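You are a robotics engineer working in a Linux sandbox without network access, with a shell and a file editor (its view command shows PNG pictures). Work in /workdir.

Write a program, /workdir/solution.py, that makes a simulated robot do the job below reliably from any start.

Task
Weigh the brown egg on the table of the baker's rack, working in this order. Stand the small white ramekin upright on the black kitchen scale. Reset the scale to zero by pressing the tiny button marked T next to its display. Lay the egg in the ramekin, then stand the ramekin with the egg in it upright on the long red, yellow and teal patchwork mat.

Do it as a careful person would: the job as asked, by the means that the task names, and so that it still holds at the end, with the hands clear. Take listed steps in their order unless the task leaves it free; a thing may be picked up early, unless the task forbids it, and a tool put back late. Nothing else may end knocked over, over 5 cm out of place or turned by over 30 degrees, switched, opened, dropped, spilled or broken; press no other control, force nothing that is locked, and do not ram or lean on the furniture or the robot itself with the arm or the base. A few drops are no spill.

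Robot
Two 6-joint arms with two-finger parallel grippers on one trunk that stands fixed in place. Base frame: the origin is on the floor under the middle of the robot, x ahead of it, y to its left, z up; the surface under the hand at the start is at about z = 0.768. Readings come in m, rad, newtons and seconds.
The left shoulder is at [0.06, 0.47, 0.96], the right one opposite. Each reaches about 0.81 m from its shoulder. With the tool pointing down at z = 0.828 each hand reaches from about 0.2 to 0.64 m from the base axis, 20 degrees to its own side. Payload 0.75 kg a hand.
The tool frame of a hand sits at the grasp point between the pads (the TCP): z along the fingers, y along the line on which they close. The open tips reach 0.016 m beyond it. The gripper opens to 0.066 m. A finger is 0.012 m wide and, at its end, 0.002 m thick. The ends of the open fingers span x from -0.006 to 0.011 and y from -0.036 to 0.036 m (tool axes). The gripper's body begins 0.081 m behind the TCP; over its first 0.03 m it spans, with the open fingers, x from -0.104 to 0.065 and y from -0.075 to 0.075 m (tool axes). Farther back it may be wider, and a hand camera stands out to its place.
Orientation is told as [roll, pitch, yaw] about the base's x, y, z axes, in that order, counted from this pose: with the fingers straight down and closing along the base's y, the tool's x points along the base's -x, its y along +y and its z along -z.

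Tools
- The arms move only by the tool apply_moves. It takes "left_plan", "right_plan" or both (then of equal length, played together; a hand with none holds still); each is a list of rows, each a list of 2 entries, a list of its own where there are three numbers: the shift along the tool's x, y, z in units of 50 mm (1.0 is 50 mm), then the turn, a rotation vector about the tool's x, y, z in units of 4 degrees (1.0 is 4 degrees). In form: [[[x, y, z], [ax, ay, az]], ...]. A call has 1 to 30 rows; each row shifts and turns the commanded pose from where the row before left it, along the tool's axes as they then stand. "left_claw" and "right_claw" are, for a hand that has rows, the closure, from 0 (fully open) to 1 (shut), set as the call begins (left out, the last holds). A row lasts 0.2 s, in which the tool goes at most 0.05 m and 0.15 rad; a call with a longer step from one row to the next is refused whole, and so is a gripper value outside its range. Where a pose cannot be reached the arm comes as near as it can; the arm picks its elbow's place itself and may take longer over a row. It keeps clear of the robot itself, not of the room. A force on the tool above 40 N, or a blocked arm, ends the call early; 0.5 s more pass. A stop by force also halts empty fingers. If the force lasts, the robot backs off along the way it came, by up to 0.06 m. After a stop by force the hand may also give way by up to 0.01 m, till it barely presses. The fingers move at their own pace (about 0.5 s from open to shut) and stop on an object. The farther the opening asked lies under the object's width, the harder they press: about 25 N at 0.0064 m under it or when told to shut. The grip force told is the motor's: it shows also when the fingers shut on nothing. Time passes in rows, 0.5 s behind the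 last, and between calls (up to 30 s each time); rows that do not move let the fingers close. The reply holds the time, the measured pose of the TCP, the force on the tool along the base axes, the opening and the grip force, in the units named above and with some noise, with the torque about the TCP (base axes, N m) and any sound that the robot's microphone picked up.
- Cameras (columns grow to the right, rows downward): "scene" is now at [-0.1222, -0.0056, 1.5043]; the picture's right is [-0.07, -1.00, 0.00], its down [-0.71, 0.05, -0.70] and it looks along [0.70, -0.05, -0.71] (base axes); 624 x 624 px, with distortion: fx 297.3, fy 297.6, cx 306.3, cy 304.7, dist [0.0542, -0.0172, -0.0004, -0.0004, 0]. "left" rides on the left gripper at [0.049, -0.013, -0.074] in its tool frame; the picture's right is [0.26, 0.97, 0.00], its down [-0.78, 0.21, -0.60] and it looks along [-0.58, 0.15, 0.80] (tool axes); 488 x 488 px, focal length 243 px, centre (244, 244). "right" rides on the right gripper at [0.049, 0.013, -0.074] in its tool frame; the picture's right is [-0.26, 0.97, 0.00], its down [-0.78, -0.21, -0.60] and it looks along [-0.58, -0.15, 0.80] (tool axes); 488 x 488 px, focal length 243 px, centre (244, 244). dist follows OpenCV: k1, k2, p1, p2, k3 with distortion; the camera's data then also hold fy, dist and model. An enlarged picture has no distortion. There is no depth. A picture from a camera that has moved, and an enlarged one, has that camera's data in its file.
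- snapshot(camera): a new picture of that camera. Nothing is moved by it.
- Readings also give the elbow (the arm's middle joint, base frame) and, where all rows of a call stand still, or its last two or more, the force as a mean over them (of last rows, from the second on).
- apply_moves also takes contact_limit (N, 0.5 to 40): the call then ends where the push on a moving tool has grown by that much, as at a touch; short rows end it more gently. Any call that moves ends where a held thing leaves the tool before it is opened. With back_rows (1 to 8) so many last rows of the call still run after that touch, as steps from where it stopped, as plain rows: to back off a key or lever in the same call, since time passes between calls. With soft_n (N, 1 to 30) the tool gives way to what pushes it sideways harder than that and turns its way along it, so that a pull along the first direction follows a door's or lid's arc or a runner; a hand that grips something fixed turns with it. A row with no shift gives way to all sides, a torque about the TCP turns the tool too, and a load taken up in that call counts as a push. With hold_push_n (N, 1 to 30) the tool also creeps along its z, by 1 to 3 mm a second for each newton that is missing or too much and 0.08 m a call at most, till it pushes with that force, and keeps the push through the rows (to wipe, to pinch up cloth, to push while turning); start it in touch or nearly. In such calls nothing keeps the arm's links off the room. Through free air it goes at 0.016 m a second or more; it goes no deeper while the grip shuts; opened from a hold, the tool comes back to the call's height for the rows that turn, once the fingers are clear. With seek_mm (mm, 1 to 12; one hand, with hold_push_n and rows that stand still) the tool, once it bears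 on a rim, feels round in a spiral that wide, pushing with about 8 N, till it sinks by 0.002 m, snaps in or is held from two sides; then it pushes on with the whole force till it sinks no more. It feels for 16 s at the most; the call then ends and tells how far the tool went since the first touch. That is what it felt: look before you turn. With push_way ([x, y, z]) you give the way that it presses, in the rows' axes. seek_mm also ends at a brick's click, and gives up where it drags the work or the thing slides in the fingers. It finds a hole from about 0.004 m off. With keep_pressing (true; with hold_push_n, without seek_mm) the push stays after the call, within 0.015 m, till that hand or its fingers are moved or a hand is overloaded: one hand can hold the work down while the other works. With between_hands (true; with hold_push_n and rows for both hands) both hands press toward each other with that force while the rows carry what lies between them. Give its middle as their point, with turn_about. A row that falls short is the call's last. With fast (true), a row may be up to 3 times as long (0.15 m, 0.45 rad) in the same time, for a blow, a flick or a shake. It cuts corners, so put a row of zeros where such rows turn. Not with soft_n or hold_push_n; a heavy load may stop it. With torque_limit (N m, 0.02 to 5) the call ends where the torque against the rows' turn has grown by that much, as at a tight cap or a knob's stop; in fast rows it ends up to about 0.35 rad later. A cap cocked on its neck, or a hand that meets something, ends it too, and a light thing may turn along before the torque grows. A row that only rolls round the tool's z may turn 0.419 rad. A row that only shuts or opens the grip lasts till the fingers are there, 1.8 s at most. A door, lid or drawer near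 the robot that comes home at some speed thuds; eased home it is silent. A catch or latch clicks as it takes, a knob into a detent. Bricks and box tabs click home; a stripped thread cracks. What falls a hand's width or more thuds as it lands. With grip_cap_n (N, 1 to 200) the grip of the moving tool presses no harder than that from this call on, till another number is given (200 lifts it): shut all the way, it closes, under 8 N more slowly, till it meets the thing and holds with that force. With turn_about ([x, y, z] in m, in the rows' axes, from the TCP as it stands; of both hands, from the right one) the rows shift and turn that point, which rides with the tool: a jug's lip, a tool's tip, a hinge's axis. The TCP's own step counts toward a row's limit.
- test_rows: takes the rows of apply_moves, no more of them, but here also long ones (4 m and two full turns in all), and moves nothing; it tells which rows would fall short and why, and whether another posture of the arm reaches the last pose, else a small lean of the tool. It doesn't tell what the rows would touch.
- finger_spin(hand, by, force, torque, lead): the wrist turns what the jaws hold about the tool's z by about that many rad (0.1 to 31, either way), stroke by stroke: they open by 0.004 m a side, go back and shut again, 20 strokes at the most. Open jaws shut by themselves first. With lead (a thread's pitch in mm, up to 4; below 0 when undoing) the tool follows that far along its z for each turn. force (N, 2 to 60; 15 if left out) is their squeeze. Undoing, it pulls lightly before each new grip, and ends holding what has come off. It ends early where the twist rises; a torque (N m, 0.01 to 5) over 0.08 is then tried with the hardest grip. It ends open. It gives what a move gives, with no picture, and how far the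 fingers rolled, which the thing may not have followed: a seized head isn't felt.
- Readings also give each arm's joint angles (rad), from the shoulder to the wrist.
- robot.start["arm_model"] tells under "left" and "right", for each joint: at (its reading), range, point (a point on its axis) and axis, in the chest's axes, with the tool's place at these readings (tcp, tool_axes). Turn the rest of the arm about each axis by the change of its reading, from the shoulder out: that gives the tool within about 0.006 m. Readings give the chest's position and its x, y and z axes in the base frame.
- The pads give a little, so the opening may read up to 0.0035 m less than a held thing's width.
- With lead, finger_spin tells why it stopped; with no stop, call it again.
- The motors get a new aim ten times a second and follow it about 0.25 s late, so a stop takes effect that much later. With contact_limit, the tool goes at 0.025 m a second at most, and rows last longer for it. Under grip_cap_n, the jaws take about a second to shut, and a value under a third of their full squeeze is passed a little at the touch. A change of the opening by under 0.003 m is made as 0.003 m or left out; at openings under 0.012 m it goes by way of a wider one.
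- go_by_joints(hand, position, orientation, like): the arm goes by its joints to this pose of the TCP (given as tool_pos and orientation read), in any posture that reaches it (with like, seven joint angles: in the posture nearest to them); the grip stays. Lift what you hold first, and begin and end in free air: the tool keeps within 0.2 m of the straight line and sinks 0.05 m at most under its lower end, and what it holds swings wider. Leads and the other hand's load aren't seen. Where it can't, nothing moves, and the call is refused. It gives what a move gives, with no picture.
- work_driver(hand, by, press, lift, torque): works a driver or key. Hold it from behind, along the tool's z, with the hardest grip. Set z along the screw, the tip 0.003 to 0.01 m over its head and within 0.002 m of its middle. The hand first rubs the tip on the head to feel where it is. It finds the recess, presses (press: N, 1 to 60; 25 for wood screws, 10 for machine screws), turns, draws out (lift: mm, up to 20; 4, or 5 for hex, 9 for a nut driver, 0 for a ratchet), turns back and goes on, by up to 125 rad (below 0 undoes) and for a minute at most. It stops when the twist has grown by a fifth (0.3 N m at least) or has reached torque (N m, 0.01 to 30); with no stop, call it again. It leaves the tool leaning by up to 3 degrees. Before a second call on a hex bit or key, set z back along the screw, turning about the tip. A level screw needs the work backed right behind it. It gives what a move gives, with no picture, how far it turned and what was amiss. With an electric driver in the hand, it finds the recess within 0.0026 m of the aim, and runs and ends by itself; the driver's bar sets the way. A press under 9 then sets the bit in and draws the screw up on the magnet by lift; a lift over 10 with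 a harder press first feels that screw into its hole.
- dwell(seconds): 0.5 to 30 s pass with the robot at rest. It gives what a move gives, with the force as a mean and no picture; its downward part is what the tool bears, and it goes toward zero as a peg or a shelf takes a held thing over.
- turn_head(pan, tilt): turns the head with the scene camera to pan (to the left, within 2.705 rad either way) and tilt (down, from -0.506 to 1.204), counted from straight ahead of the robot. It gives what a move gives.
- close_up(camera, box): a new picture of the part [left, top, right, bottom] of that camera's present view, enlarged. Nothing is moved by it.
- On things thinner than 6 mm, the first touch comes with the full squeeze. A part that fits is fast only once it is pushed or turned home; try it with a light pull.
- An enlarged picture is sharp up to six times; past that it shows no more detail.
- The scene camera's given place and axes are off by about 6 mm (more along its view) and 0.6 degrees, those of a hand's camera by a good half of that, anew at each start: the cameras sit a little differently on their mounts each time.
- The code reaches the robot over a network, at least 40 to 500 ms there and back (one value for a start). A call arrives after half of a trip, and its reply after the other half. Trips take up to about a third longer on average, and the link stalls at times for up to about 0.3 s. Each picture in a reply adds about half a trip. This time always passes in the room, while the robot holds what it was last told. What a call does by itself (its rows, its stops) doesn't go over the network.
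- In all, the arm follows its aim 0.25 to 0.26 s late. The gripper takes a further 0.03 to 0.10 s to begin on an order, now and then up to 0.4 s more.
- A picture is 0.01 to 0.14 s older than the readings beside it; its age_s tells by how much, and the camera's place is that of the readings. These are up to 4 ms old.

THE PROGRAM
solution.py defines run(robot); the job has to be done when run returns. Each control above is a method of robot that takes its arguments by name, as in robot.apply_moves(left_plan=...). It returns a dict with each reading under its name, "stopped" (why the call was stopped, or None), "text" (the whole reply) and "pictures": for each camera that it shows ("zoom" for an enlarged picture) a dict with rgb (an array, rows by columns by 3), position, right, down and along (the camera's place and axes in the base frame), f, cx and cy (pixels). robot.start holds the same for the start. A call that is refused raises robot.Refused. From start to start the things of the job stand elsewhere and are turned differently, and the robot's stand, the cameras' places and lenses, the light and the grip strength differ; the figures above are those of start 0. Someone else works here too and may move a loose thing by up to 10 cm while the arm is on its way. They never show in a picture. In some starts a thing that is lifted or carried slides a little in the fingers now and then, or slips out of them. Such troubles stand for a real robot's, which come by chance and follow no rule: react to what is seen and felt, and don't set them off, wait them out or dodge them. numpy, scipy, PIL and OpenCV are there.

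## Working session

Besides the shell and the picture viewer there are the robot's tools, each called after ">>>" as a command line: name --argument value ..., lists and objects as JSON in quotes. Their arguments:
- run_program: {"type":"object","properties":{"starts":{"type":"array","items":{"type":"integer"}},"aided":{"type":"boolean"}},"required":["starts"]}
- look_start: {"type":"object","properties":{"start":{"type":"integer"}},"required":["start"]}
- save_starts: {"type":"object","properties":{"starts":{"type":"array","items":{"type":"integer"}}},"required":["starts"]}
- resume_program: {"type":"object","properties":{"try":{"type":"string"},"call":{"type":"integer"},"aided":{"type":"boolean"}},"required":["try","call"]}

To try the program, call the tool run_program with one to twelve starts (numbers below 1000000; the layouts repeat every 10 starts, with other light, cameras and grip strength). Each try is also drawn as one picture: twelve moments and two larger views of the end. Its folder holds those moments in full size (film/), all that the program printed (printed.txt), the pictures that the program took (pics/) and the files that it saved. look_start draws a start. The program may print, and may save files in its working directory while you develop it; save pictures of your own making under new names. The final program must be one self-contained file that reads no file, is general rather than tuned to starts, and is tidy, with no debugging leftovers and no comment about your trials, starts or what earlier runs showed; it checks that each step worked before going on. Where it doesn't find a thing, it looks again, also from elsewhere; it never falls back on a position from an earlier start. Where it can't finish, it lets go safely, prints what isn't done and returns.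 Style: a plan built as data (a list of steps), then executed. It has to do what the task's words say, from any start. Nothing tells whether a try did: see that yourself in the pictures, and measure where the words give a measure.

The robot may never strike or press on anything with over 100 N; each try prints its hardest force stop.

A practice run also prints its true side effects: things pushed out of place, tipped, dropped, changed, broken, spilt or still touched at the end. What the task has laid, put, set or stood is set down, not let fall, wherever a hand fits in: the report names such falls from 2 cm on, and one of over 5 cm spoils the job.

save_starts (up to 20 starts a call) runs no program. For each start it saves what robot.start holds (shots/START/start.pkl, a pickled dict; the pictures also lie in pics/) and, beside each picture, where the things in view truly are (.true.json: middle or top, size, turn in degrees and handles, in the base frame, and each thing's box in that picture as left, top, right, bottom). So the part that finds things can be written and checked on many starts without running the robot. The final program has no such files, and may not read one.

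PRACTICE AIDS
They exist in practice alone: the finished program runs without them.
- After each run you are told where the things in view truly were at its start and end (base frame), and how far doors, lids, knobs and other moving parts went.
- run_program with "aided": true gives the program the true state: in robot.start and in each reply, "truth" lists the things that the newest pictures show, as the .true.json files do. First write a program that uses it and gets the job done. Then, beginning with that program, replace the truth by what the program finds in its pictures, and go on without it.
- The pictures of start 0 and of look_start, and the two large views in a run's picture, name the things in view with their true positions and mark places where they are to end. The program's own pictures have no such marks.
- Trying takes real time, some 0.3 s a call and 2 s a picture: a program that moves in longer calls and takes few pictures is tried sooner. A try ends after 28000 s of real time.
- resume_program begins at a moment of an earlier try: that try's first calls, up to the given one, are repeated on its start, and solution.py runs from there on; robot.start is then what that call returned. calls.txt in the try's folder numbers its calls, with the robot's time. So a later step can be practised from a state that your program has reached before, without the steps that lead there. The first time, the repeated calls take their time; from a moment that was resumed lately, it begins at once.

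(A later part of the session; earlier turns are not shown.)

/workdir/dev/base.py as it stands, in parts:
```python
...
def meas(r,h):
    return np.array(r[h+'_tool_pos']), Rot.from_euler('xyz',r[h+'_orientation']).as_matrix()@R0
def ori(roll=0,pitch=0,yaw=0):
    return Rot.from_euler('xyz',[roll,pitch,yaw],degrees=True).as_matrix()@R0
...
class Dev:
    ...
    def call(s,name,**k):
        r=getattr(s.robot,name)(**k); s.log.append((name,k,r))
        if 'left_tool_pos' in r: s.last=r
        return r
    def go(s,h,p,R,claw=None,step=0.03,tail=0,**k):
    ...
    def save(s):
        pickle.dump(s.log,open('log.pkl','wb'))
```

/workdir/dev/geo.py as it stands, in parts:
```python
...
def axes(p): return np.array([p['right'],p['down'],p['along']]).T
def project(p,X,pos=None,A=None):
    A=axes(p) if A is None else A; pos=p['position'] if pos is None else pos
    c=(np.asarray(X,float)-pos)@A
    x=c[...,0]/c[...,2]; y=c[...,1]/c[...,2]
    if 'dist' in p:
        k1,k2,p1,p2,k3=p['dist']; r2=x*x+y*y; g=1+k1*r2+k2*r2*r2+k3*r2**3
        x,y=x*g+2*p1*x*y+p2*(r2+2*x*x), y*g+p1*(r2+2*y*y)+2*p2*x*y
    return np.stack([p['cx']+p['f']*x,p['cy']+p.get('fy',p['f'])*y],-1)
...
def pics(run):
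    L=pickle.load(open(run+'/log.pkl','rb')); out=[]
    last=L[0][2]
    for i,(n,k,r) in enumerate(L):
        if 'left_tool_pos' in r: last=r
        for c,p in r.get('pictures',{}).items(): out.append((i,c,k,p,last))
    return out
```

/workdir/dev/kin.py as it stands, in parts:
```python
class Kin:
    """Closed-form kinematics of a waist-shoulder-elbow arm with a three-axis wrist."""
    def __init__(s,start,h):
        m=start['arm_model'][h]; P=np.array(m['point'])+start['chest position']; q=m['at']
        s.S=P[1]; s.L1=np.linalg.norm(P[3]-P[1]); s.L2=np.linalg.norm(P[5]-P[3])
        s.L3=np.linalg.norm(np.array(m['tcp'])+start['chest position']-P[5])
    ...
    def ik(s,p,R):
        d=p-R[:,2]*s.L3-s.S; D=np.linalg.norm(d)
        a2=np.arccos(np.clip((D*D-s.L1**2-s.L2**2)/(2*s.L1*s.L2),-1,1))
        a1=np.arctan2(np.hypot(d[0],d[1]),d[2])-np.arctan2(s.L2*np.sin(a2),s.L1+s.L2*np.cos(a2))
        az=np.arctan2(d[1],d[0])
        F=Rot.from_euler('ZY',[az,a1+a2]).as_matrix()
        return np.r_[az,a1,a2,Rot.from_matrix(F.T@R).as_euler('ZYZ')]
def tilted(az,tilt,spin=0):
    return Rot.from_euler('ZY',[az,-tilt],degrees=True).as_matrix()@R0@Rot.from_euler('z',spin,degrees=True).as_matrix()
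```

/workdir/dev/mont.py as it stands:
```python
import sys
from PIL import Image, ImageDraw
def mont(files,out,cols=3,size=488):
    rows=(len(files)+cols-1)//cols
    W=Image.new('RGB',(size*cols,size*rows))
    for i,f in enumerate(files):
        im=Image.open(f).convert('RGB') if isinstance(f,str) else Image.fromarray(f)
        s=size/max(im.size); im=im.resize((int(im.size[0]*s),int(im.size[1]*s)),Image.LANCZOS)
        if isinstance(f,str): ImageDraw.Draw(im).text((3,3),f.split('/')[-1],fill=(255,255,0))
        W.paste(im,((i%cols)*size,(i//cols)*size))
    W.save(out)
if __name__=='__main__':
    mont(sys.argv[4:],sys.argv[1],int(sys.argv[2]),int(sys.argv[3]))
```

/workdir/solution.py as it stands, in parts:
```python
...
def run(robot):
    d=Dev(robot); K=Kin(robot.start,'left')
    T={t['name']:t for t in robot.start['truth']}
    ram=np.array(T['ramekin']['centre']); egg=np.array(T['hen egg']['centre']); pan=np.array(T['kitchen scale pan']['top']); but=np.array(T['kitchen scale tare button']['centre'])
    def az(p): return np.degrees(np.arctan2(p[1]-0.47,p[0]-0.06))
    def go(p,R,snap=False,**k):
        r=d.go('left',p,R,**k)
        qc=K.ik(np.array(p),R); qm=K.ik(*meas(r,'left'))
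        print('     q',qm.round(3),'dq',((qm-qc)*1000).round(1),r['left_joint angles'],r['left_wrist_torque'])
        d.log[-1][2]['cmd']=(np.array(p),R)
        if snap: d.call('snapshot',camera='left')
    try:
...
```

View /workdir/m0.png

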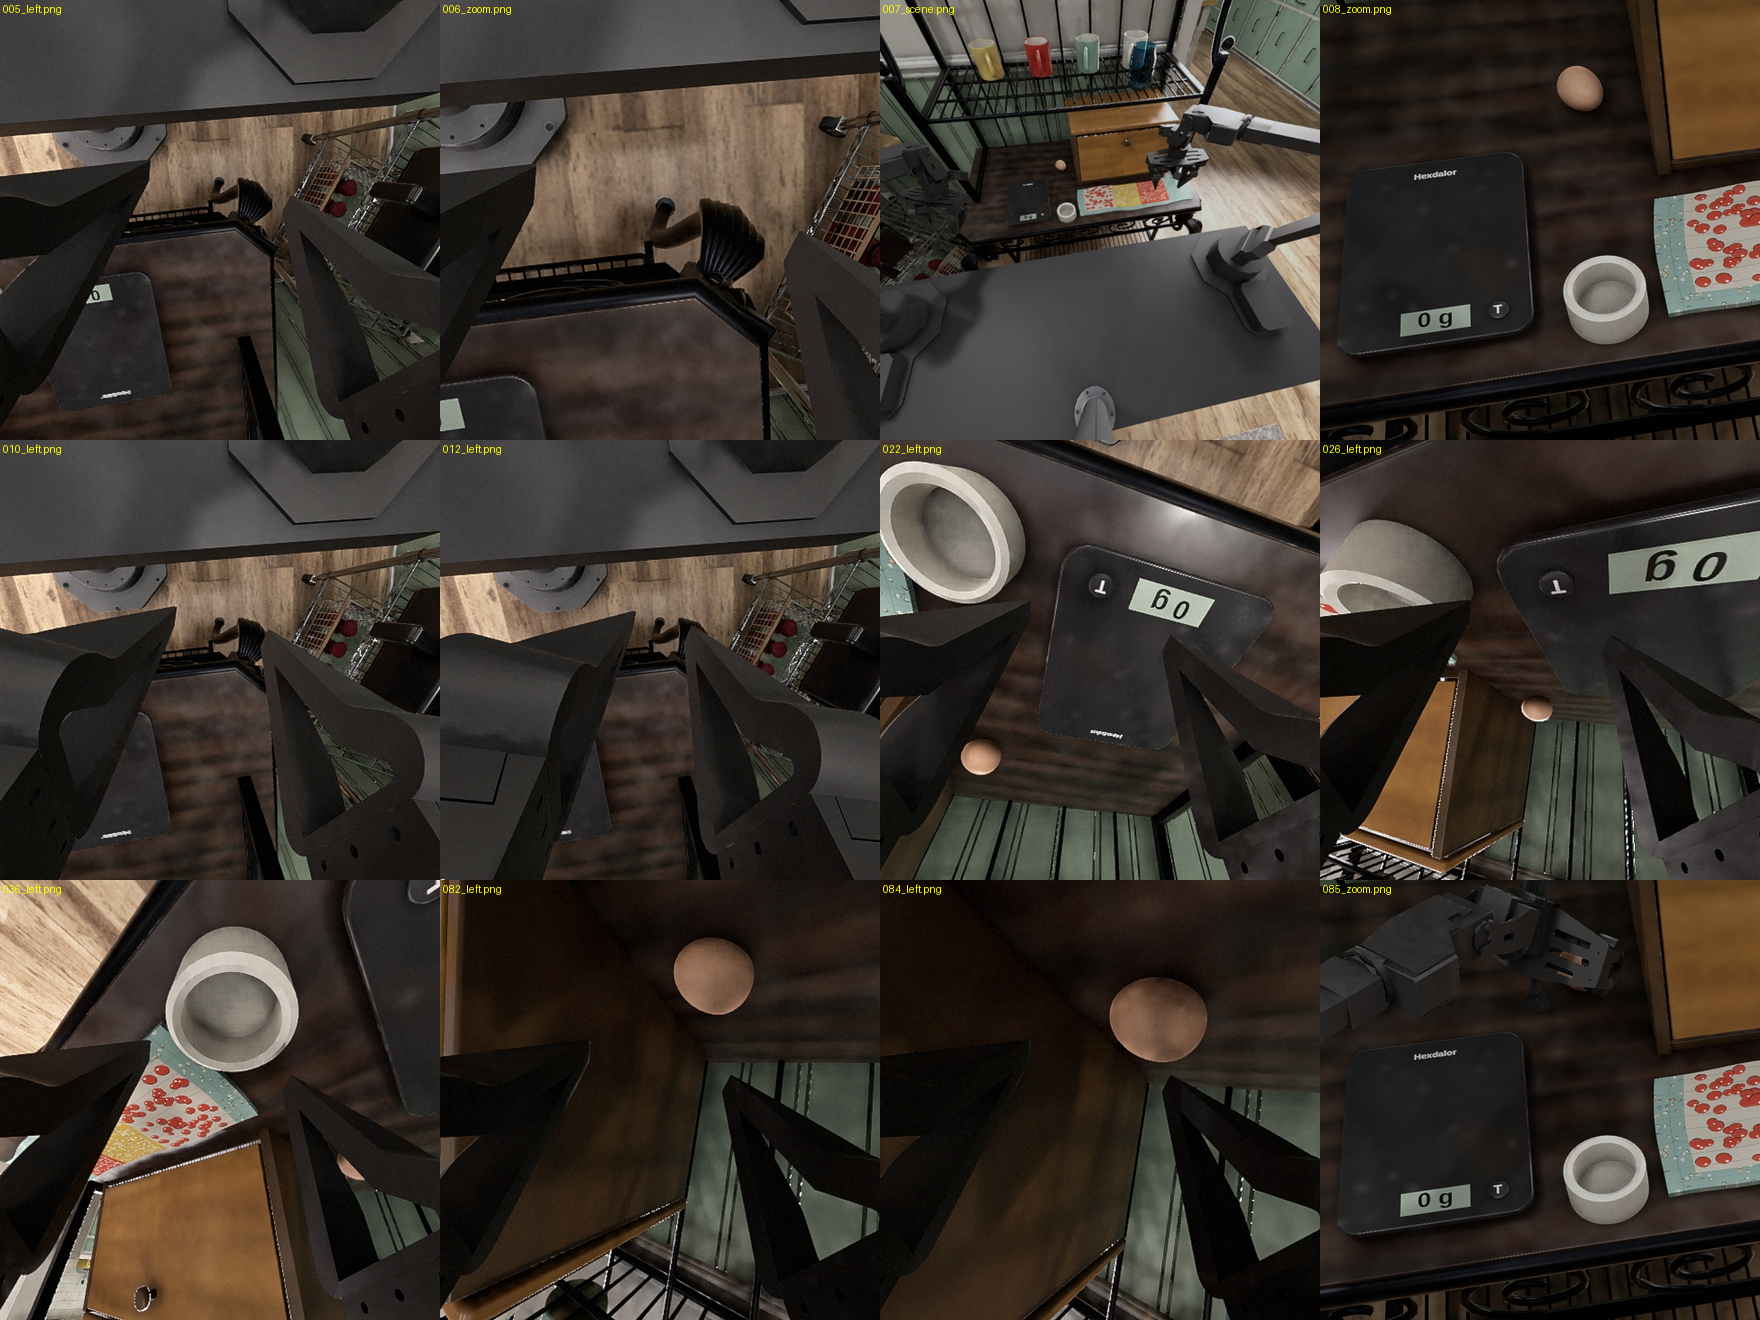

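```bash
cd /workdir; cat > dev/fit0.py <<'E'
import sys; sys.path.insert(0,'dev')
from geo import *
from scipy.optimize import least_squares
from scipy.ndimage import map_coordinates
exec(open('dev/base.py').read()); exec(open('dev/kin.py').read())
def ring(r,z,n=72):
    a=np.linspace(0,2*np.pi,n,endpoint=False); return np.c_[r*np.cos(a),r*np.sin(a),np.full(n,z)]
def egg_pts(a=0.028,b=0.0212,k=0.1):
    t=np.cos(np.linspace(0,np.pi,31)); r=b*np.sqrt(1-t*t)*(1-k*t)
    ph=np.linspace(0,2*np.pi,36,endpoint=False)
    return np.stack([np.repeat(a*t,36),np.outer(r,np.cos(ph)).ravel(),np.outer(r,np.sin(ph)).ravel()],1)
def place(P,c,yaw): return P@Rot.from_euler('z',yaw).as_matrix().T+c
def models(T,g):
    ram=np.array(T['ramekin']['centre']); ram[2]=0.77
    sc=np.array(T['kitchen scale']['centre']); sc[2]=0.788
    M={}
    M['ram']=np.vstack([ring(g['r'],g['ht']),ring(g['rb'],g['hb'])])+ram
    M['egg']=place(egg_pts(g['a'],g['b'],g['k']),T['hen egg']['centre'],np.radians(T['hen egg']['yaw']))
    M['disp']=np.array([[g['dx']+i*g['dw'],j*g['dl'],0.0003] for i in(-1,1) for j in(-1,1)])+sc
    return M
G=dict(r=0.036,ht=0.034,rb=0.036,hb=0.0,a=0.028,b=0.0212,k=0.1,dx=-0.0865,dw=0.0122,dl=0.030)
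def cam(p,tcp,x):
    R=Rot.from_rotvec(x[3:6]).as_matrix()
    return tcp+x[:3]+R@(p['position']-tcp), R@axes(p)
def outline(uv,n):
    h=cv2.convexHull(uv.astype(np.float32))[:,0].astype(float); e=np.roll(h,-1,0)-h; l=np.linalg.norm(e,axis=1)
    s=np.r_[0,np.cumsum(l)]; t=(np.arange(n)+0.5)/n*s[-1]; i=np.searchsorted(s,t)-1
    P=h[i]+e[i]*((t-s[i])/l[i])[:,None]; N=np.c_[e[i,1],-e[i,0]]/l[i,None]
    if np.mean(np.sum((P-h.mean(0))*N,1))<0: N=-N
    return P,N
def fmask():
    m=np.ones((488,488),np.uint8)
    cv2.fillPoly(m,[np.array([[0,185],[172,165],[176,200],[20,488],[0,488]]),np.array([[315,202],[488,270],[488,488],[355,488],[305,235]])],0); return m
def edges(Y,P,N,R,mask):
    s=np.arange(-R,R+0.01,0.5); Q=P[:,None]+N[:,None]*s[None,:,None]
    v=map_coordinates(Y,[Q[...,1]-0.5,Q[...,0]-0.5],order=1,mode='nearest'); g=v[:,:-2]-v[:,2:]
    ok=map_coordinates(mask,[Q[...,1]-0.5,Q[...,0]-0.5],order=0,cval=0)[:,1:-1]>0
    g=g*ok; i=np.clip(g.argmax(1),1,g.shape[1]-2); k=np.arange(len(P)); a,b,c=g[k,i-1],g[k,i],g[k,i+1]
    off=s[i+1]+0.5*0.5*(a-c)/np.minimum(a-2*b+c,-1e-6)
    good=(b>6)&ok[k,i-1]&ok[k,i+1]&(b>=a)&(b>=c)&ok[:,len(s)//2-1]
    return (P+N*off[:,None])[good],N[good]
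def resid(p,pos,A,M,obs):
    out=[]
    for n,(P,N) in obs.items():
        uv=project(p,M[n],pos,A); out.append(np.sum(P*N,1)-(uv@N.T).max(0))
    return np.concatenate(out)
def solve(p,tcp,M,x0,mask):
    Y=cv2.GaussianBlur(p['rgb'].astype(np.float32).mean(2),(0,0),0.8); x=x0.copy()
    for R in (25,16,10,6,4,3,3):
        pos,A=cam(p,tcp,x); obs={}
        for n,X in M.items():
            if ((X-pos)@A)[:,2].min()<0.02: continue
            P,N=edges(Y,*outline(project(p,X,pos,A),80),R,mask)
            if len(P)>12: obs[n]=(P,N)
        if not obs: return x,obs,None,None
        f=lambda x: np.r_[resid(p,*cam(p,tcp,x),M,obs),(x-x0)/np.r_[[0.03]*3,[0.15]*3]]
        s=least_squares(f,x,loss='cauchy',f_scale=max(R/6,0.5),x_scale=np.r_[[0.01]*3,[0.05]*3]); x=s.x
    return x,obs,np.median(abs(s.fun)),np.sqrt(np.diag(np.linalg.inv(s.jac.T@s.jac)))
if __name__=='__main__':
  np.set_printoptions(suppress=True,linewidth=200); allobs=[]
  for run in sys.argv[1:]:
    L=pickle.load(open(run+'/log.pkl','rb')); T={t['name']:t for t in L[0][2]['truth']}; K=Kin(L[0][2],'left')
    M=models(T,G); x0=np.zeros(6); ims=[]
    for i,c,k,p,l in pics(run):
        if c!='left' or l['left_gripper_width']<0.06: continue
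        tcp,R=meas(l,'left')
        x,obs,med,sd=solve(p,tcp,M,x0,fmask())
        if med is None: continue
        print(i,K.ik(tcp,R).round(2),(x[:3]*1000).round(1),np.degrees(x[3:]).round(2),'tool',np.degrees(R.T@x[3:]).round(1),{n:len(o[0]) for n,o in obs.items()},round(med,2),np.degrees(sd[3:]).round(1))
        if len(obs)>1 and med<0.5: x0=x; allobs.append((run,p,tcp,x,obs,T))
        im=p['rgb'].copy()
        for n,X in M.items():
            cv2.polylines(im,[outline(project(p,X,*cam(p,tcp,x)),80)[0].astype(np.int32)],True,(0,255,0))
            cv2.polylines(im,[outline(project(p,X),80)[0].astype(np.int32)],True,(255,0,0))
        ims.append(im)
    from mont import mont; mont(ims[:12],'m0.png',4,400)
  pickle.dump(allobs,open('allobs.pkl','wb'))
E
python3 dev/fit0.py runs/002_start0 runs/003_start8 runs/003_start6
```

```text
0 [-0.87  0.3   1.18  0.    1.68 -0.87] [3.6 3.6 0.8] [-0.41  1.68  1.84] tool [ 0.4  1.7 -1.8] {'ram': 41, 'egg': 80, 'disp': 80} 0.24 [1.1 0.8 0.4]
4 [-0.76  0.6   1.17  0.    1.37 -0.76] [ 1.3  1.1 -0.2] [-0.04  1.65  2.19] tool [ 0.   1.7 -2.2] {'ram': 47, 'egg': 59, 'disp': 58} 0.18 [0.6 0.5 0.2]
9 [-0.75  0.96  0.82  0.    1.36 -0.75] [-0.4  0.6 -2.9] [0.82 0.98 2.37] tool [-0.8  1.  -2.4] {'ram': 80, 'egg': 56, 'disp': 53} 0.2 [0.3 0.3 0.1]
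11 [-0.66  1.04  0.77  0.    1.33 -0.66] [-1.2  1.5 -2.3] [0.45 1.05 2.12] tool [-0.4  1.1 -2.1] {'ram': 64, 'egg': 58, 'disp': 17} 0.22 [0.3 0.2 0.1]
0 [-0.89  0.39  1.22  0.    1.55 -0.89] [ 73.7 116.2  14.6] [-19.86  16.07  -0.53] tool [19.9 16.1  0.8] {'egg': 61, 'disp': 70} 0.29 [3.2 1.8 0.3]
17 [-0.74  0.14  1.79 -0.01  1.19 -0.22] [ 65.2 128.4  41.9] [-20.32  24.83  -2.8 ] tool [30.  11.5  2.3] {'ram': 14, 'egg': 55, 'disp': 68} 0.47 [1.5 1.1 0.2]
19 [-0.7   0.74  1.21 -0.01  1.17 -0.69] [ 65.5 130.3  36.4] [-23.32  24.76  -6.79] tool [23.5 24.7  6.4] {'ram': 27, 'disp': 22} 0.61 [3.  2.5 0.6]
23 [-0.74  0.62  1.71  0.33  0.35 -0.51] [ 65.8 151.2  40.8] [  6.39  -9.61 -16.06] tool [-1.4 -5.3 19. ] {'egg': 33} 0.32 [8.8 8.4 7.2]
27 [-0.54  0.72  1.36  0.05  0.8  -0.22] [-32.5 127.7 -78.9] [-49.2    3.46  -4.23] tool [ 46.8 -13.7  -8.3] {'ram': 30} 0.13 [ 1.1  4.7 10.1]
29 [-0.78  0.71  1.3  -0.    0.9   0.  ] [220.7 131.3 141.3] [-7.65 52.76 -9.06] tool [43.4 32.3 -1. ] {'ram': 20, 'disp': 27} 0.72 [6.8 6.5 1.9]
31 [-0.78  0.86  1.09 -0.    0.93  0.01] [55.1  1.2  0.5] [23.74 46.6  10.22] tool [ 12.9  49.7 -14.1] {'ram': 36} 0.33 [11.   8.1 16.1]
38 [-0.78  0.86  1.04 -0.    1.01  0.01] [ 46.3 -22.6   2.9] [31.   32.15 -2.48] tool [ 1.4 44.7  2.1] {'ram': 31} 0.13 [3.  6.1 7.8]
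43 [-0.78  0.87  1.06 -0.    0.94  0.  ] [ 9.2 22.3  9.4] [ 2.7  15.38 24.9 ] tool [  1.9  12.8 -26.4] {'ram': 41} 0.4 [ 4.   1.1 22.1]
50 [-0.78  0.91  1.   -0.    0.97  0.01] [12.5  9.3 -0.7] [ 6.41 10.65 -3.03] tool [ 3.7 12.1  2.1] {'ram': 60} 0.52 [1.9 1.4 4.5]
55 [-0.78  0.91  1.06 -0.    0.94  0.  ] [ 76.6 127.9  10.4] [-17.7   46.73   2.71] tool [ 43.7  20.5 -13.3] {'egg': 17} 0.38 [13.6 28.1 13.1]
62 [-0.76  0.91  1.07 -0.01  0.94  0.03] [33.1 18.2 18.6] [22.67 47.25 30.78] tool [  9.8  49.4 -34. ] {'ram': 22, 'egg': 14} 0.36 [3.7 0.8 1.5]
67 [-0.78  0.91  1.07 -0.    0.94  0.01] [30.6  7.8  7.2] [24.66 46.11 40.15] tool [  5.5  50.  -42.7] {'ram': 26} 0.47 [ 9.5  8.7 26.8]
0 [-0.9   0.46  1.14 -0.    1.55 -0.9 ] [-4.3  1.5 -3.9] [-0.75 -1.38  0.75] tool [ 0.8 -1.4 -0.8] {'ram': 80, 'egg': 44, 'disp': 80} 0.15 [0.4 0.2 0.1]
4 [-0.56  0.1   1.81 -0.09  1.64 -0.2 ] [-6.8  3.4 -4.5] [-1.01 -0.95  2.3 ] tool [ 1.5 -1.3 -1.8] {'disp': 27} 0.17 [4.5 6.3 3.5]
15 [-0.55  0.11  1.81 -0.1   1.64 -0.19] [-4.7  2.  -5.8] [-0.89 -0.6   2.26] tool [ 1.5 -0.9 -1.8] {'disp': 28} 0.16 [4.9 5.3 2.9]
17 [-0.74  0.14  1.8  -0.01  1.19 -0.22] [-3.9 -2.1 -4.5] [ 0.44 -1.61  0.76] tool [-1.2 -1.2 -0.7] {'egg': 71, 'disp': 73} 0.15 [0.5 0.5 0.1]
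19 [-0.84  0.75  1.21  0.    1.19 -0.84] [-4.9 -2.8 -1.4] [ 0.52 -1.47  0.87] tool [-0.5 -1.5 -0.9] {'ram': 57, 'egg': 53, 'disp': 80} 0.21 [0.3 0.1 0.1]
21 [-0.84  0.79  1.22  0.    1.11 -0.33] [-4.6 -1.1 -1. ] [ 0.35 -1.2   0.87] tool [-0.9 -0.9 -0.8] {'ram': 33, 'egg': 62, 'disp': 80} 0.31 [0.4 0.2 0.1]
23 [-0.92  0.62  1.69  0.51  0.41 -0.83] [-7.5 -2.6 -0.1] [-0.53 -0.2   0.29] tool [ 0.2 -0.4 -0.4] {'ram': 34, 'egg': 53, 'disp': 62} 0.21 [0.1 0.1 0.1]
25 [-0.72  0.55  1.83  1.57  0.14 -1.72] [15.5 23.  -4.1] [  5.73  -4.19 -11.01] tool [ 2.6 -0.8 12.8] {'egg': 60} 0.13 [ 7.8  5.  12.5]
27 [-0.7   0.69  1.42  0.12  0.78 -0.42] [ 65.  112.   -0.4] [  3.78  -9.37 -29.88] tool [ 1.5 -7.2 30.7] {'egg': 66} 0.32 [12.4  8.5 43.8]
29 [-0.97  0.69  1.31  0.01  0.9  -0.02] [-2.  -4.5 -0.7] [1.65 0.39 1.74] tool [-1.   1.6 -1.5] {'ram': 79, 'disp': 25} 0.11 [0.5 0.9 0.3]
31 [-0.96  0.84  1.12  0.    0.91 -0.  ] [-3.9 -1.  -2. ] [-0.01 -0.74  3.96] tool [-1.6 -0.4 -3.7] {'ram': 80} 0.11 [0.8 0.9 2.7]
38 [-0.96  0.85  1.07  0.    0.99 -0.  ] [-4.2 -0.8 -2.4] [-0.09 -0.96  2.82] tool [-1.4 -0.6 -2.6] {'ram': 80} 0.12 [0.8 0.8 2.6]
43 [-0.96  0.85  1.09  0.    0.92 -0.  ] [-3.9 -0.6 -2.4] [-0.16 -1.02  5.28] tool [-2.2 -0.7 -4.9] {'ram': 79} 0.09 [0.7 0.7 3.9]
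50 [-0.96  0.89  1.03  0.    0.95 -0.  ] [-4.3 -0.  -1.9] [-0.28 -1.05  1.48] tool [-1.1 -0.8 -1.2] {'ram': 80} 0.12 [0.5 0.6 3.1]
55 [-0.96  0.89  1.09  0.    0.92 -0.  ] [-4.3 -0.8 -2.1] [ 0.07 -0.95  1.77] tool [-1.2 -0.5 -1.5] {'ram': 74} 0.14 [0.9 0.9 2.5]
62 [-0.94  0.89  1.09 -0.01  0.92  0.02] [-4.4 -0.7 -2.3] [ 0.03 -1.19  0.34] tool [-1.  -0.7 -0.1] {'ram': 72} 0.11 [0.9 0.7 2.7]
67 [-0.96  0.89  1.1  -0.    0.92  0.  ] [-4.5 -0.8 -2. ] [-0.01 -1.    4.  ] tool [-1.7 -0.6 -3.7] {'ram': 74} 0.13 [0.7 0.7 2.7]
71 [-0.69  1.12  0.69  0.01  0.53  0.  ] [-7.9 -5.5 -4. ] [ 5.41 -3.39 -5.98] tool [-0.1  0.8  8.7] {'egg': 80} 0.19 [4.1 3.1 2.1]
73 [-0.69  1.3   0.48  0.01  0.56  0.  ] [-8.4 -4.  -4.7] [ 6.64 -4.81 -5.74] tool [-1.6  0.5  9.9] {'egg': 80} 0.2 [3.5 2.5 1.9]
```

View /workdir/m0.png

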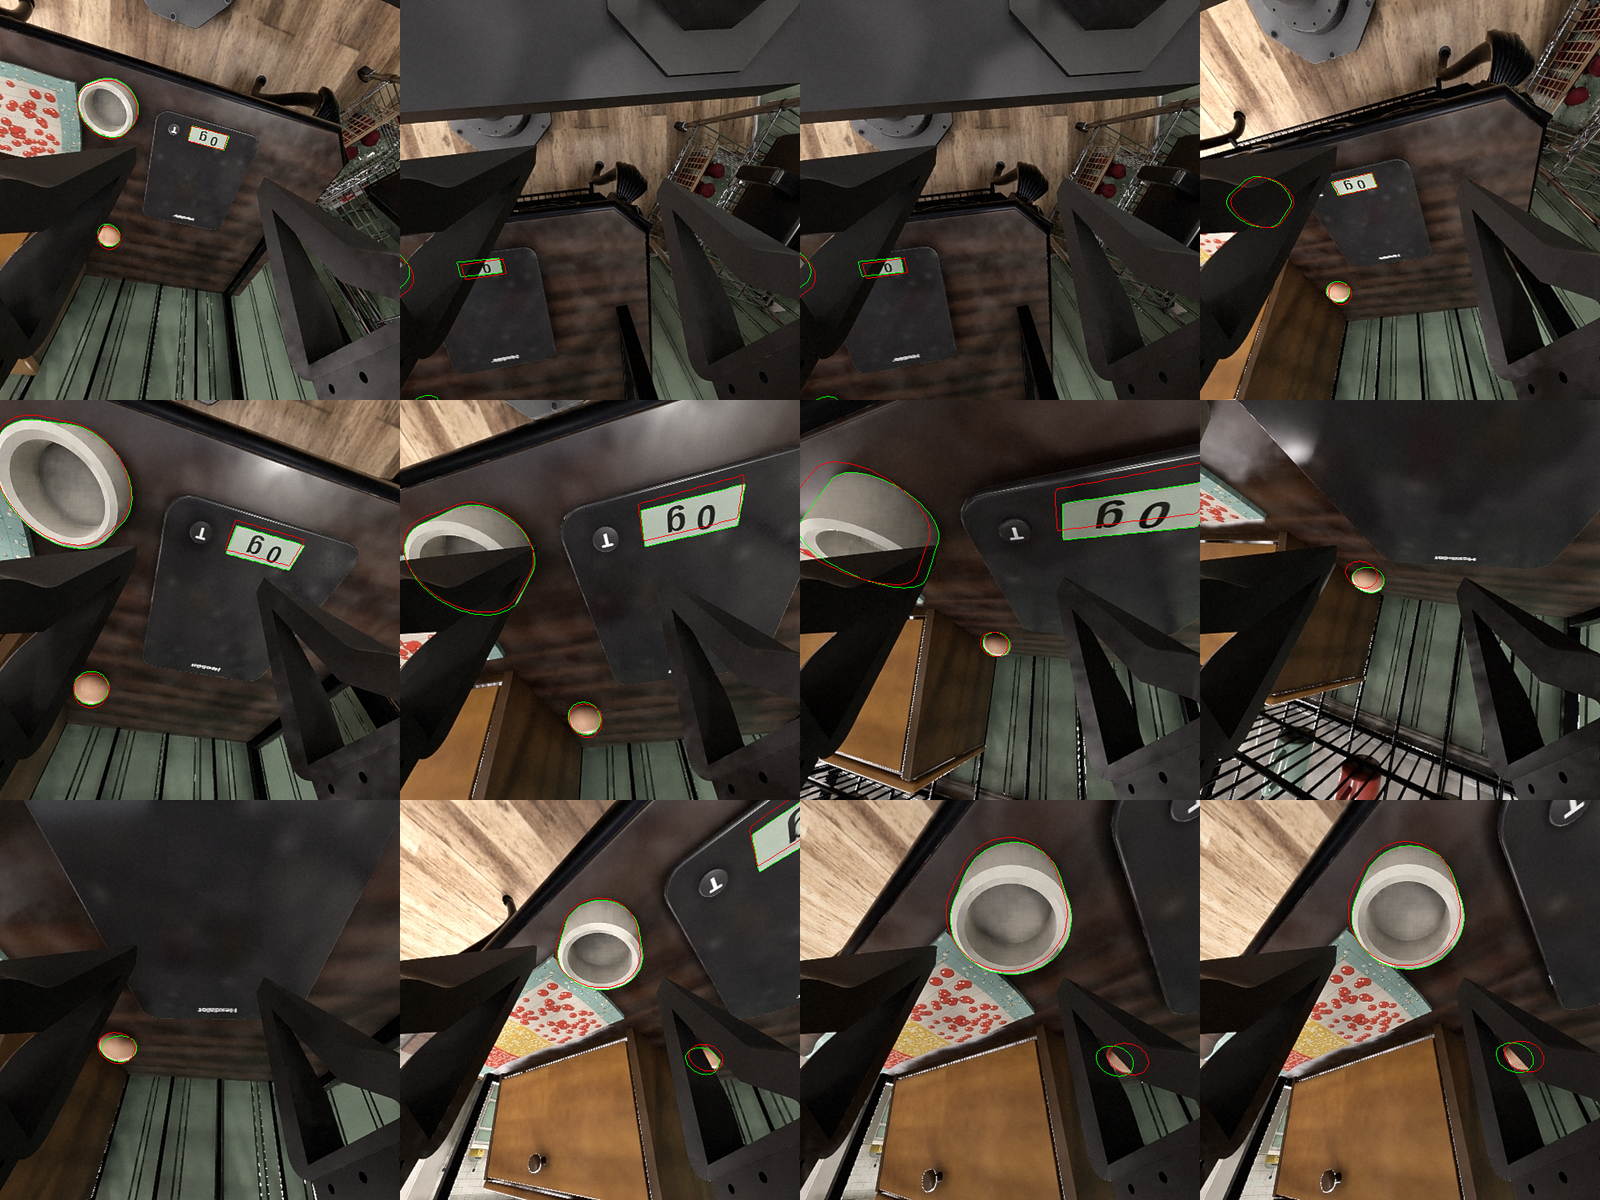

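```bash
cd /workdir; cat dev/base.py dev/kin.py > solution.py; cat >> solution.py <<'E'
def run(robot):
    d=Dev(robot); K=Kin(robot.start,'left')
    try:
        d.go('right',[0.26,-0.42,1.02],ori())
        R=tilted(0,-26)
        d.go('left',[0.225,0.12,0.99],R)
        for cl in (0,0.25,0.5,0.75,1):
            d.go('left',[0.225,0.12,0.99],R,claw=cl,tail=4)
            d.call('snapshot',camera='left')
            if cl in (0,0.5): d.call('close_up',camera='left',box=[110,70,370,330])
        p=robot.start['pictures']['scene']
        def zoom(X,w):
            c=(np.array(X)-p['position'])@np.array([p['right'],p['down'],p['along']]).T
            u=p['cx']+p['f']*c[0]/c[2]; v=p['cy']+p['f']*c[1]/c[2]
            d.call('close_up',camera='scene',box=[int(u-w),int(v-w),int(u+w),int(v+w)])
        if robot.start['left_tool_pos'][0]==0.3092:
            d.go('left',[0.30,-0.05,0.98],tilted(-90,0,0)@Rot.from_euler('y',0).as_matrix(),claw=0.5)
            zoom([0.30,-0.03,1.05],70)
            R=ori(pitch=45); d.go('left',[0.22,-0.0,1.0],R,claw=0.5)
            zoom(np.array([0.22,0,1.0])-R[:,2]*0.06,70)
            R=R@Rot.from_euler('z',90,degrees=True).as_matrix(); d.go('left',[0.22,-0.0,1.0],R,claw=0.5)
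            zoom(np.array([0.22,0,1.0])-R[:,2]*0.06,70)
    finally:
        d.save()
E
```

```text
(no output)
```

>>> run_program --starts '[0,5,13,27]'

```text
start 0: the program ran to its end; ended at 24 s after 20 calls; force stops 0; side effects: none; picture: runs/004_start0/film.png
truly, at the start (base frame, m): ramekin middle [0.506, 0.101, 0.787], turned -1.0 degrees; kitchen scale pan top [0.538, 0.26, 0.788], turned -90.0 degrees; kitchen scale tare button middle [0.434, 0.205, 0.789], slid to -0.0 (shut 0.0, open 0.002); hen egg middle [0.595, 0.117, 0.791], turned -16.0 degrees; quilted table mat middle [0.481, -0.183, 0.773], its own corners [[0.552, -0.424, 0.773], [0.551, 0.052, 0.773], [0.413, 0.058, 0.773], [0.414, -0.419, 0.773]], 100% lying open; bread box door middle [0.614, -0.165, 0.882], turned to -0.0 degrees (shut 0.0, open 92.0); kitchen scale middle [0.52, 0.26, 0.779], turned -90.0 degrees; blue canning jar middle [0.665, -0.2, 1.181], turned 90.0 degrees
truly, at the end (base frame, m): ramekin middle [0.506, 0.101, 0.787], turned -1.0 degrees; kitchen scale tare button middle [0.434, 0.205, 0.789], slid to -0.0 (shut 0.0, open 0.002); quilted table mat middle [0.481, -0.183, 0.773], its own corners [[0.552, -0.424, 0.773], [0.551, 0.052, 0.773], [0.413, 0.058, 0.773], [0.414, -0.419, 0.773]], 100% lying open; bread box door middle [0.614, -0.165, 0.882], turned to -0.0 degrees (shut 0.0, open 92.0); kitchen scale middle [0.52, 0.26, 0.779], turned -90.0 degrees
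truly, parts that move: kitchen scale tare button slides from 0 (shut) to 2 (open) mm: -0 at the start, -0 to -0 on the way, -0 at the end; bread box door turns from 0 (shut) to 92 (open) degrees: -0 at the start, -0 to -0 on the way, -0 at the end
1 go right [ 0.26 -0.42  1.02] err mm [3.4 0.4 0.8] deg [0.57 0.12 0.11] F [9.4, 2.9, 2.7] w 0.066 0.0 t 3.2 None []
2 go left [0.225 0.12  0.99 ] err mm [ 2.9 -1.2  6.8] deg [-0.62 -1.19  0.18] F [2.4, -1.3, 6.4] w 0.066 0.0 t 4.9 None []
3 go left [0.225 0.12  0.99 ] err mm [ 2.1 -1.7  5.8] deg [-0.52 -0.9   0.19] F [0.9, -0.1, 5.2] w 0.066 0.0 t 6.6 None []
6 go left [0.225 0.12  0.99 ] err mm [ 1.5 -1.8  4.6] deg [-0.52 -0.79  0.25] F [0.4, -0.3, 3.8] w 0.0501 0.0 t 9.1 None []
8 go left [0.225 0.12  0.99 ] err mm [ 1.4 -1.7  4.2] deg [-0.62 -0.79  0.01] F [-1.0, 2.4, 2.4] w 0.033 0.0 t 11.0 None []
11 go left [0.225 0.12  0.99 ] err mm [ 1.2 -1.8  4. ] deg [-0.62 -0.73  0.01] F [0.2, 0.0, 3.5] w 0.0159 0.1 t 13.5 None []
13 go left [0.225 0.12  0.99 ] err mm [ 0.9 -1.8  3.7] deg [-0.57 -0.62  0.04] F [-0.9, 0.5, 3.7] w 0.0 19.3 t 15.4 None []
15 go left [ 0.3  -0.05  0.98] err mm [-5.2 14.6  2.3] deg [1.37 1.17 6.59] F [-3.7, 10.1, -1.5] w 0.033 0.1 t 19.1 None []
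17 go left [ 0.22 -0.    1.  ] err mm [ 73.7 -34.3 -24.4] deg [-31.62 -33.65 -77.65] F [3.5, -7.3, 2.5] w 0.033 0.1 t 20.3 None []
19 go left [ 0.22 -0.    1.  ] err mm [ 71.8 -34.6 -38.2] deg [-30.78 -32.34 -77.32] F [9.2, -19.3, 0.5] w 0.033 0.0 t 24.1 None []

start 5: the program ran to its end; ended at 14 s after 14 calls; force stops 0; side effects: none; picture: runs/004_start5/film.png
truly, at the start (base frame, m): ramekin middle [0.358, 0.011, 0.787], turned -65.0 degrees; kitchen scale pan top [0.438, 0.16, 0.788], turned -90.0 degrees; kitchen scale tare button middle [0.334, 0.105, 0.789], slid to -0.0 (shut 0.0, open 0.002); hen egg middle [0.6, 0.011, 0.791], turned -33.0 degrees; quilted table mat middle [0.381, -0.283, 0.773], its own corners [[0.452, -0.524, 0.773], [0.451, -0.048, 0.773], [0.313, -0.042, 0.773], [0.314, -0.519, 0.773]], 100% lying open; kitchen scale middle [0.42, 0.16, 0.779], turned -90.0 degrees; bread box door middle [0.514, -0.265, 0.882], turned to -0.0 degrees (shut 0.0, open 92.0); blue canning jar middle [0.565, -0.3, 1.181], turned 90.0 degrees; mug middle [0.702, 0.185, 1.172], turned -165.0 degrees; mug middle [0.701, 0.02, 1.172], turned 180.0 degrees; bread box middle [0.639, -0.265, 0.884], turned -90.0 degrees; mug middle [0.702, -0.145, 1.172], turned 165.0 degrees; mug middle [0.704, -0.311, 1.172], turned 150.0 degrees
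truly, at the end (base frame, m): ramekin middle [0.358, 0.011, 0.787], turned -65.0 degrees; kitchen scale tare button middle [0.334, 0.105, 0.789], slid to -0.0 (shut 0.0, open 0.002); hen egg middle [0.6, 0.011, 0.791], turned -33.0 degrees; quilted table mat middle [0.381, -0.283, 0.773], its own corners [[0.452, -0.524, 0.773], [0.451, -0.048, 0.773], [0.313, -0.042, 0.773], [0.314, -0.519, 0.773]], 100% lying open; kitchen scale middle [0.42, 0.16, 0.779], turned -90.0 degrees; bread box door middle [0.514, -0.265, 0.882], turned to -0.0 degrees (shut 0.0, open 92.0); blue canning jar middle [0.565, -0.3, 1.181], turned 90.0 degrees
truly, parts that move: kitchen scale tare button slides from 0 (shut) to 2 (open) mm: -0 at the start, -0 to -0 on the way, -0 at the end; bread box door turns from 0 (shut) to 92 (open) degrees: -0 at the start, -0 to -0 on the way, -0 at the end
1 go right [ 0.26 -0.42  1.02] err mm [ 0.3  2.6 -1.3] deg [0.29 0.06 0.11] F [11.3, 4.5, 2.1] w 0.0661 0.1 t 2.6 None []
2 go left [0.225 0.12  0.99 ] err mm [ 3.7  0.  -8.4] deg [0.98 0.13 0.32] F [12.6, -14.9, 1.7] w 0.0661 0.0 t 4.2 None []
3 go left [0.225 0.12  0.99 ] err mm [ 2.6  0.4 -8.3] deg [0.92 0.31 0.35] F [12.8, -14.2, 1.6] w 0.0661 0.0 t 5.7 None []
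6 go left [0.225 0.12  0.99 ] err mm [ 1.7  0.1 -8.1] deg [0.82 0.3  0.11] F [5.3, -7.2, -2.9] w 0.0501 0.0 t 7.7 None []
8 go left [0.225 0.12  0.99 ] err mm [ 1.5  0.1 -7.9] deg [0.82 0.3  0.11] F [7.5, -9.9, -0.9] w 0.033 0.0 t 9.6 None []
11 go left [0.225 0.12  0.99 ] err mm [ 1.3  0.2 -7.7] deg [ 0.82  0.3  -0.  ] F [7.4, -8.7, -0.1] w 0.016 0.1 t 11.6 None []
13 go left [0.225 0.12  0.99 ] err mm [ 1.4  0.2 -7.5] deg [0.72 0.3  0.05] F [6.6, -8.2, -1.5] w 0.0 17.6 t 13.5 None []

start 13: the program ran to its end; ended at 18 s after 14 calls; force stops 0; side effects: none; picture: runs/004_start13/film.png
truly, at the start (base frame, m): ramekin middle [0.408, 0.065, 0.787], turned 20.0 degrees; kitchen scale pan top [0.488, 0.21, 0.788], turned -90.0 degrees; kitchen scale tare button middle [0.384, 0.155, 0.789], slid to -0.0 (shut 0.0, open 0.002); hen egg middle [0.568, 0.052, 0.791], turned -59.0 degrees; quilted table mat middle [0.431, -0.232, 0.773], its own corners [[0.503, -0.474, 0.773], [0.501, 0.003, 0.773], [0.363, 0.008, 0.773], [0.364, -0.469, 0.773]], 100% lying open; bread box door middle [0.564, -0.215, 0.882], turned to -0.0 degrees (shut 0.0, open 92.0); blue canning jar middle [0.615, -0.25, 1.181], turned 90.0 degrees; kitchen scale middle [0.47, 0.21, 0.779], turned -90.0 degrees; bread box middle [0.689, -0.215, 0.884], turned -90.0 degrees
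truly, at the end (base frame, m): ramekin middle [0.408, 0.065, 0.787], turned 20.0 degrees; kitchen scale tare button middle [0.384, 0.155, 0.789], slid to -0.0 (shut 0.0, open 0.002); hen egg middle [0.568, 0.052, 0.791], turned -59.0 degrees; quilted table mat middle [0.431, -0.232, 0.773], its own corners [[0.503, -0.474, 0.773], [0.501, 0.003, 0.773], [0.363, 0.008, 0.773], [0.364, -0.469, 0.773]], 100% lying open; kitchen scale middle [0.47, 0.21, 0.779], turned -90.0 degrees; bread box door middle [0.564, -0.215, 0.882], turned to -0.0 degrees (shut 0.0, open 92.0); blue canning jar middle [0.615, -0.25, 1.181], turned 90.0 degrees
truly, parts that move: kitchen scale tare button slides from 0 (shut) to 2 (open) mm: -0 at the start, -0 to -0 on the way, -0 at the end; bread box door turns from 0 (shut) to 92 (open) degrees: -0 at the start, -0 to -0 on the way, -0 at the end
1 go right [ 0.26 -0.42  1.02] err mm [3.4 1.1 0. ] deg [0.63 0.   0.11] F [11.5, 3.7, 4.2] w 0.066 0.1 t 2.9 None []
2 go left [0.225 0.12  0.99 ] err mm [3.9 1.1 8.2] deg [-0.47 -0.9   0.22] F [1.4, -0.3, 6.1] w 0.066 0.1 t 4.9 None []
3 go left [0.225 0.12  0.99 ] err mm [3.2 0.2 7. ] deg [-0.47 -0.79  0.22] F [1.3, 0.1, 4.6] w 0.066 0.0 t 6.7 None []
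6 go left [0.225 0.12  0.99 ] err mm [2.4 0.1 5.8] deg [-0.41 -0.62  0.31] F [0.7, 0.0, 3.3] w 0.0501 0.1 t 9.6 None []
8 go left [0.225 0.12  0.99 ] err mm [2.2 0.1 5.3] deg [-0.52 -0.62  0.08] F [-2.2, 2.7, 3.3] w 0.033 0.1 t 12.0 None []
11 go left [0.225 0.12  0.99 ] err mm [2.  0.1 5.2] deg [-0.52 -0.5   0.08] F [-3.1, 4.9, 1.2] w 0.0159 0.0 t 14.9 None []
13 go left [0.225 0.12  0.99 ] err mm [1.8 0.  5. ] deg [-0.52 -0.39  0.02] F [-3.9, 3.9, 0.3] w 0.0 25.7 t 17.3 None []

start 27: the program ran to its end; ended at 15 s after 14 calls; force stops 0; side effects: none; picture: runs/004_start27/film.png
truly, at the start (base frame, m): ramekin middle [0.363, 0.118, 0.787], turned -2.0 degrees; kitchen scale pan top [0.488, 0.26, 0.788], turned -90.0 degrees; kitchen scale tare button middle [0.384, 0.205, 0.789], slid to -0.0 (shut 0.0, open 0.002); hen egg middle [0.463, 0.119, 0.791], turned -36.0 degrees; quilted table mat middle [0.431, -0.183, 0.773], its own corners [[0.502, -0.424, 0.773], [0.501, 0.052, 0.773], [0.363, 0.058, 0.773], [0.364, -0.419, 0.773]], 100% lying open; bread box door middle [0.564, -0.165, 0.882], turned to -0.0 degrees (shut 0.0, open 92.0); blue canning jar middle [0.615, -0.2, 1.181], turned 90.0 degrees; kitchen scale middle [0.47, 0.26, 0.779], turned -90.0 degrees; bread box middle [0.689, -0.165, 0.884], turned -90.0 degrees
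truly, at the end (base frame, m): ramekin middle [0.363, 0.118, 0.787], turned -2.0 degrees; kitchen scale pan top [0.488, 0.26, 0.788], turned -90.0 degrees; kitchen scale tare button middle [0.384, 0.205, 0.789], slid to -0.0 (shut 0.0, open 0.002); hen egg middle [0.463, 0.119, 0.791], turned -36.0 degrees; quilted table mat middle [0.431, -0.183, 0.773], its own corners [[0.502, -0.424, 0.773], [0.501, 0.052, 0.773], [0.363, 0.058, 0.773], [0.364, -0.419, 0.773]], 100% lying open; kitchen scale middle [0.47, 0.26, 0.779], turned -90.0 degrees; bread box door middle [0.564, -0.165, 0.882], turned to -0.0 degrees (shut 0.0, open 92.0); blue canning jar middle [0.615, -0.2, 1.181], turned 90.0 degrees
truly, parts that move: kitchen scale tare button slides from 0 (shut) to 2 (open) mm: -0 at the start, -0 to -0 on the way, -0 at the end; bread box door turns from 0 (shut) to 92 (open) degrees: -0 at the start, -0 to -0 on the way, -0 at the end
1 go right [ 0.26 -0.42  1.02] err mm [ 3.3  1.8 -0.2] deg [0.52 0.12 0.17] F [12.3, 3.4, 3.3] w 0.0661 0.1 t 3.0 None []
2 go left [0.225 0.12  0.99 ] err mm [3.4 1.3 6.2] deg [-0.52 -0.9   0.13] F [1.5, 0.2, 6.0] w 0.0661 0.1 t 4.8 None []
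3 go left [0.225 0.12  0.99 ] err mm [2.2 0.6 5.2] deg [-0.52 -0.79  0.13] F [1.7, -0.4, 5.3] w 0.0661 0.0 t 6.4 None []
6 go left [0.225 0.12  0.99 ] err mm [2.  0.4 4.1] deg [-0.36 -0.56  0.17] F [-1.6, 3.9, 1.2] w 0.0501 0.0 t 8.7 None []
8 go left [0.225 0.12  0.99 ] err mm [1.8 0.5 3.7] deg [-0.36 -0.56  0.17] F [1.8, -1.1, 5.1] w 0.033 0.1 t 10.7 None []
11 go left [0.225 0.12  0.99 ] err mm [1.6 0.6 3.4] deg [-0.36 -0.5   0.17] F [-3.0, 3.1, 1.2] w 0.016 0.1 t 12.9 None []
13 go left [0.225 0.12  0.99 ] err mm [1.5 0.6 3.2] deg [-0.26 -0.5   0.12] F [-3.0, 2.9, 2.1] w 0.0 25.3 t 14.8 None []
```

```bash
cd /workdir; python3 - <<'E'
import pickle
for run,idx in (('004_start0',(15,17)),('003_start6',(69,))):
  L=pickle.load(open(f'runs/{run}/log.pkl','rb'))
  for i in idx: print([l for l in L[i][2]['text'].split('\n') if not l.startswith(('left_','right_','chest','head'))], [k for k in L[i][2] if not k.startswith(('left_','right_','chest','head'))])
E
P=runs/004_start0/pics; ls $P/*.png | tr '\n' ' '; python3 dev/mont.py m0.png 3 560 $P/*_zoom.png runs/004_start5/pics/005_left.png
```

```text
['time: 19.1', 'left hand out of reach, approached as far as the arm can: row 14 (row 14: the arm is stretched; short by 0.015 m and 0.122 rad)', "left joints allow a turn about the tool's z of: [2.618, -3.316]"] ['stopped', 'text', 'time', 'left hand out of reach, approached as far as the arm can', "left joints allow a turn about the tool's z of", 'pictures']
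['time: 20.3', 'left hand out of reach, approached as far as the arm can: row 1 (row 1: the arm is stretched; short by 0.004 m and 0.087 rad)', "left joints allow a turn about the tool's z of: [2.618, -3.316]"] ['stopped', 'text', 'time', 'left hand out of reach, approached as far as the arm can', "left joints allow a turn about the tool's z of", 'pictures']
['time: 61.1', "left hand out of reach, approached as far as the arm can: row 6 (row 6: the arm can't take that pose from this posture; short by 0.014 m and 0.087 rad)", "left joints allow a turn about the tool's z of: [4.189, -2.094]"] ['stopped', 'text', 'time', 'left hand out of reach, approached as far as the arm can', "left joints allow a turn about the tool's z of", 'truth', 'pictures', 'cmd']
runs/004_start0/pics/000_left.png runs/004_start0/pics/000_right.png runs/004_start0/pics/000_scene.png runs/004_start0/pics/005_left.png runs/004_start0/pics/006_zoom.png runs/004_start0/pics/008_left.png runs/004_start0/pics/010_left.png runs/004_start0/pics/011_zoom.png runs/004_start0/pics/014_left.png runs/004_start0/pics/016_left.png runs/004_start0/pics/019_zoom.png runs/004_start0/pics/021_zoom.png runs/004_start0/pics/023_zoom.png 
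```

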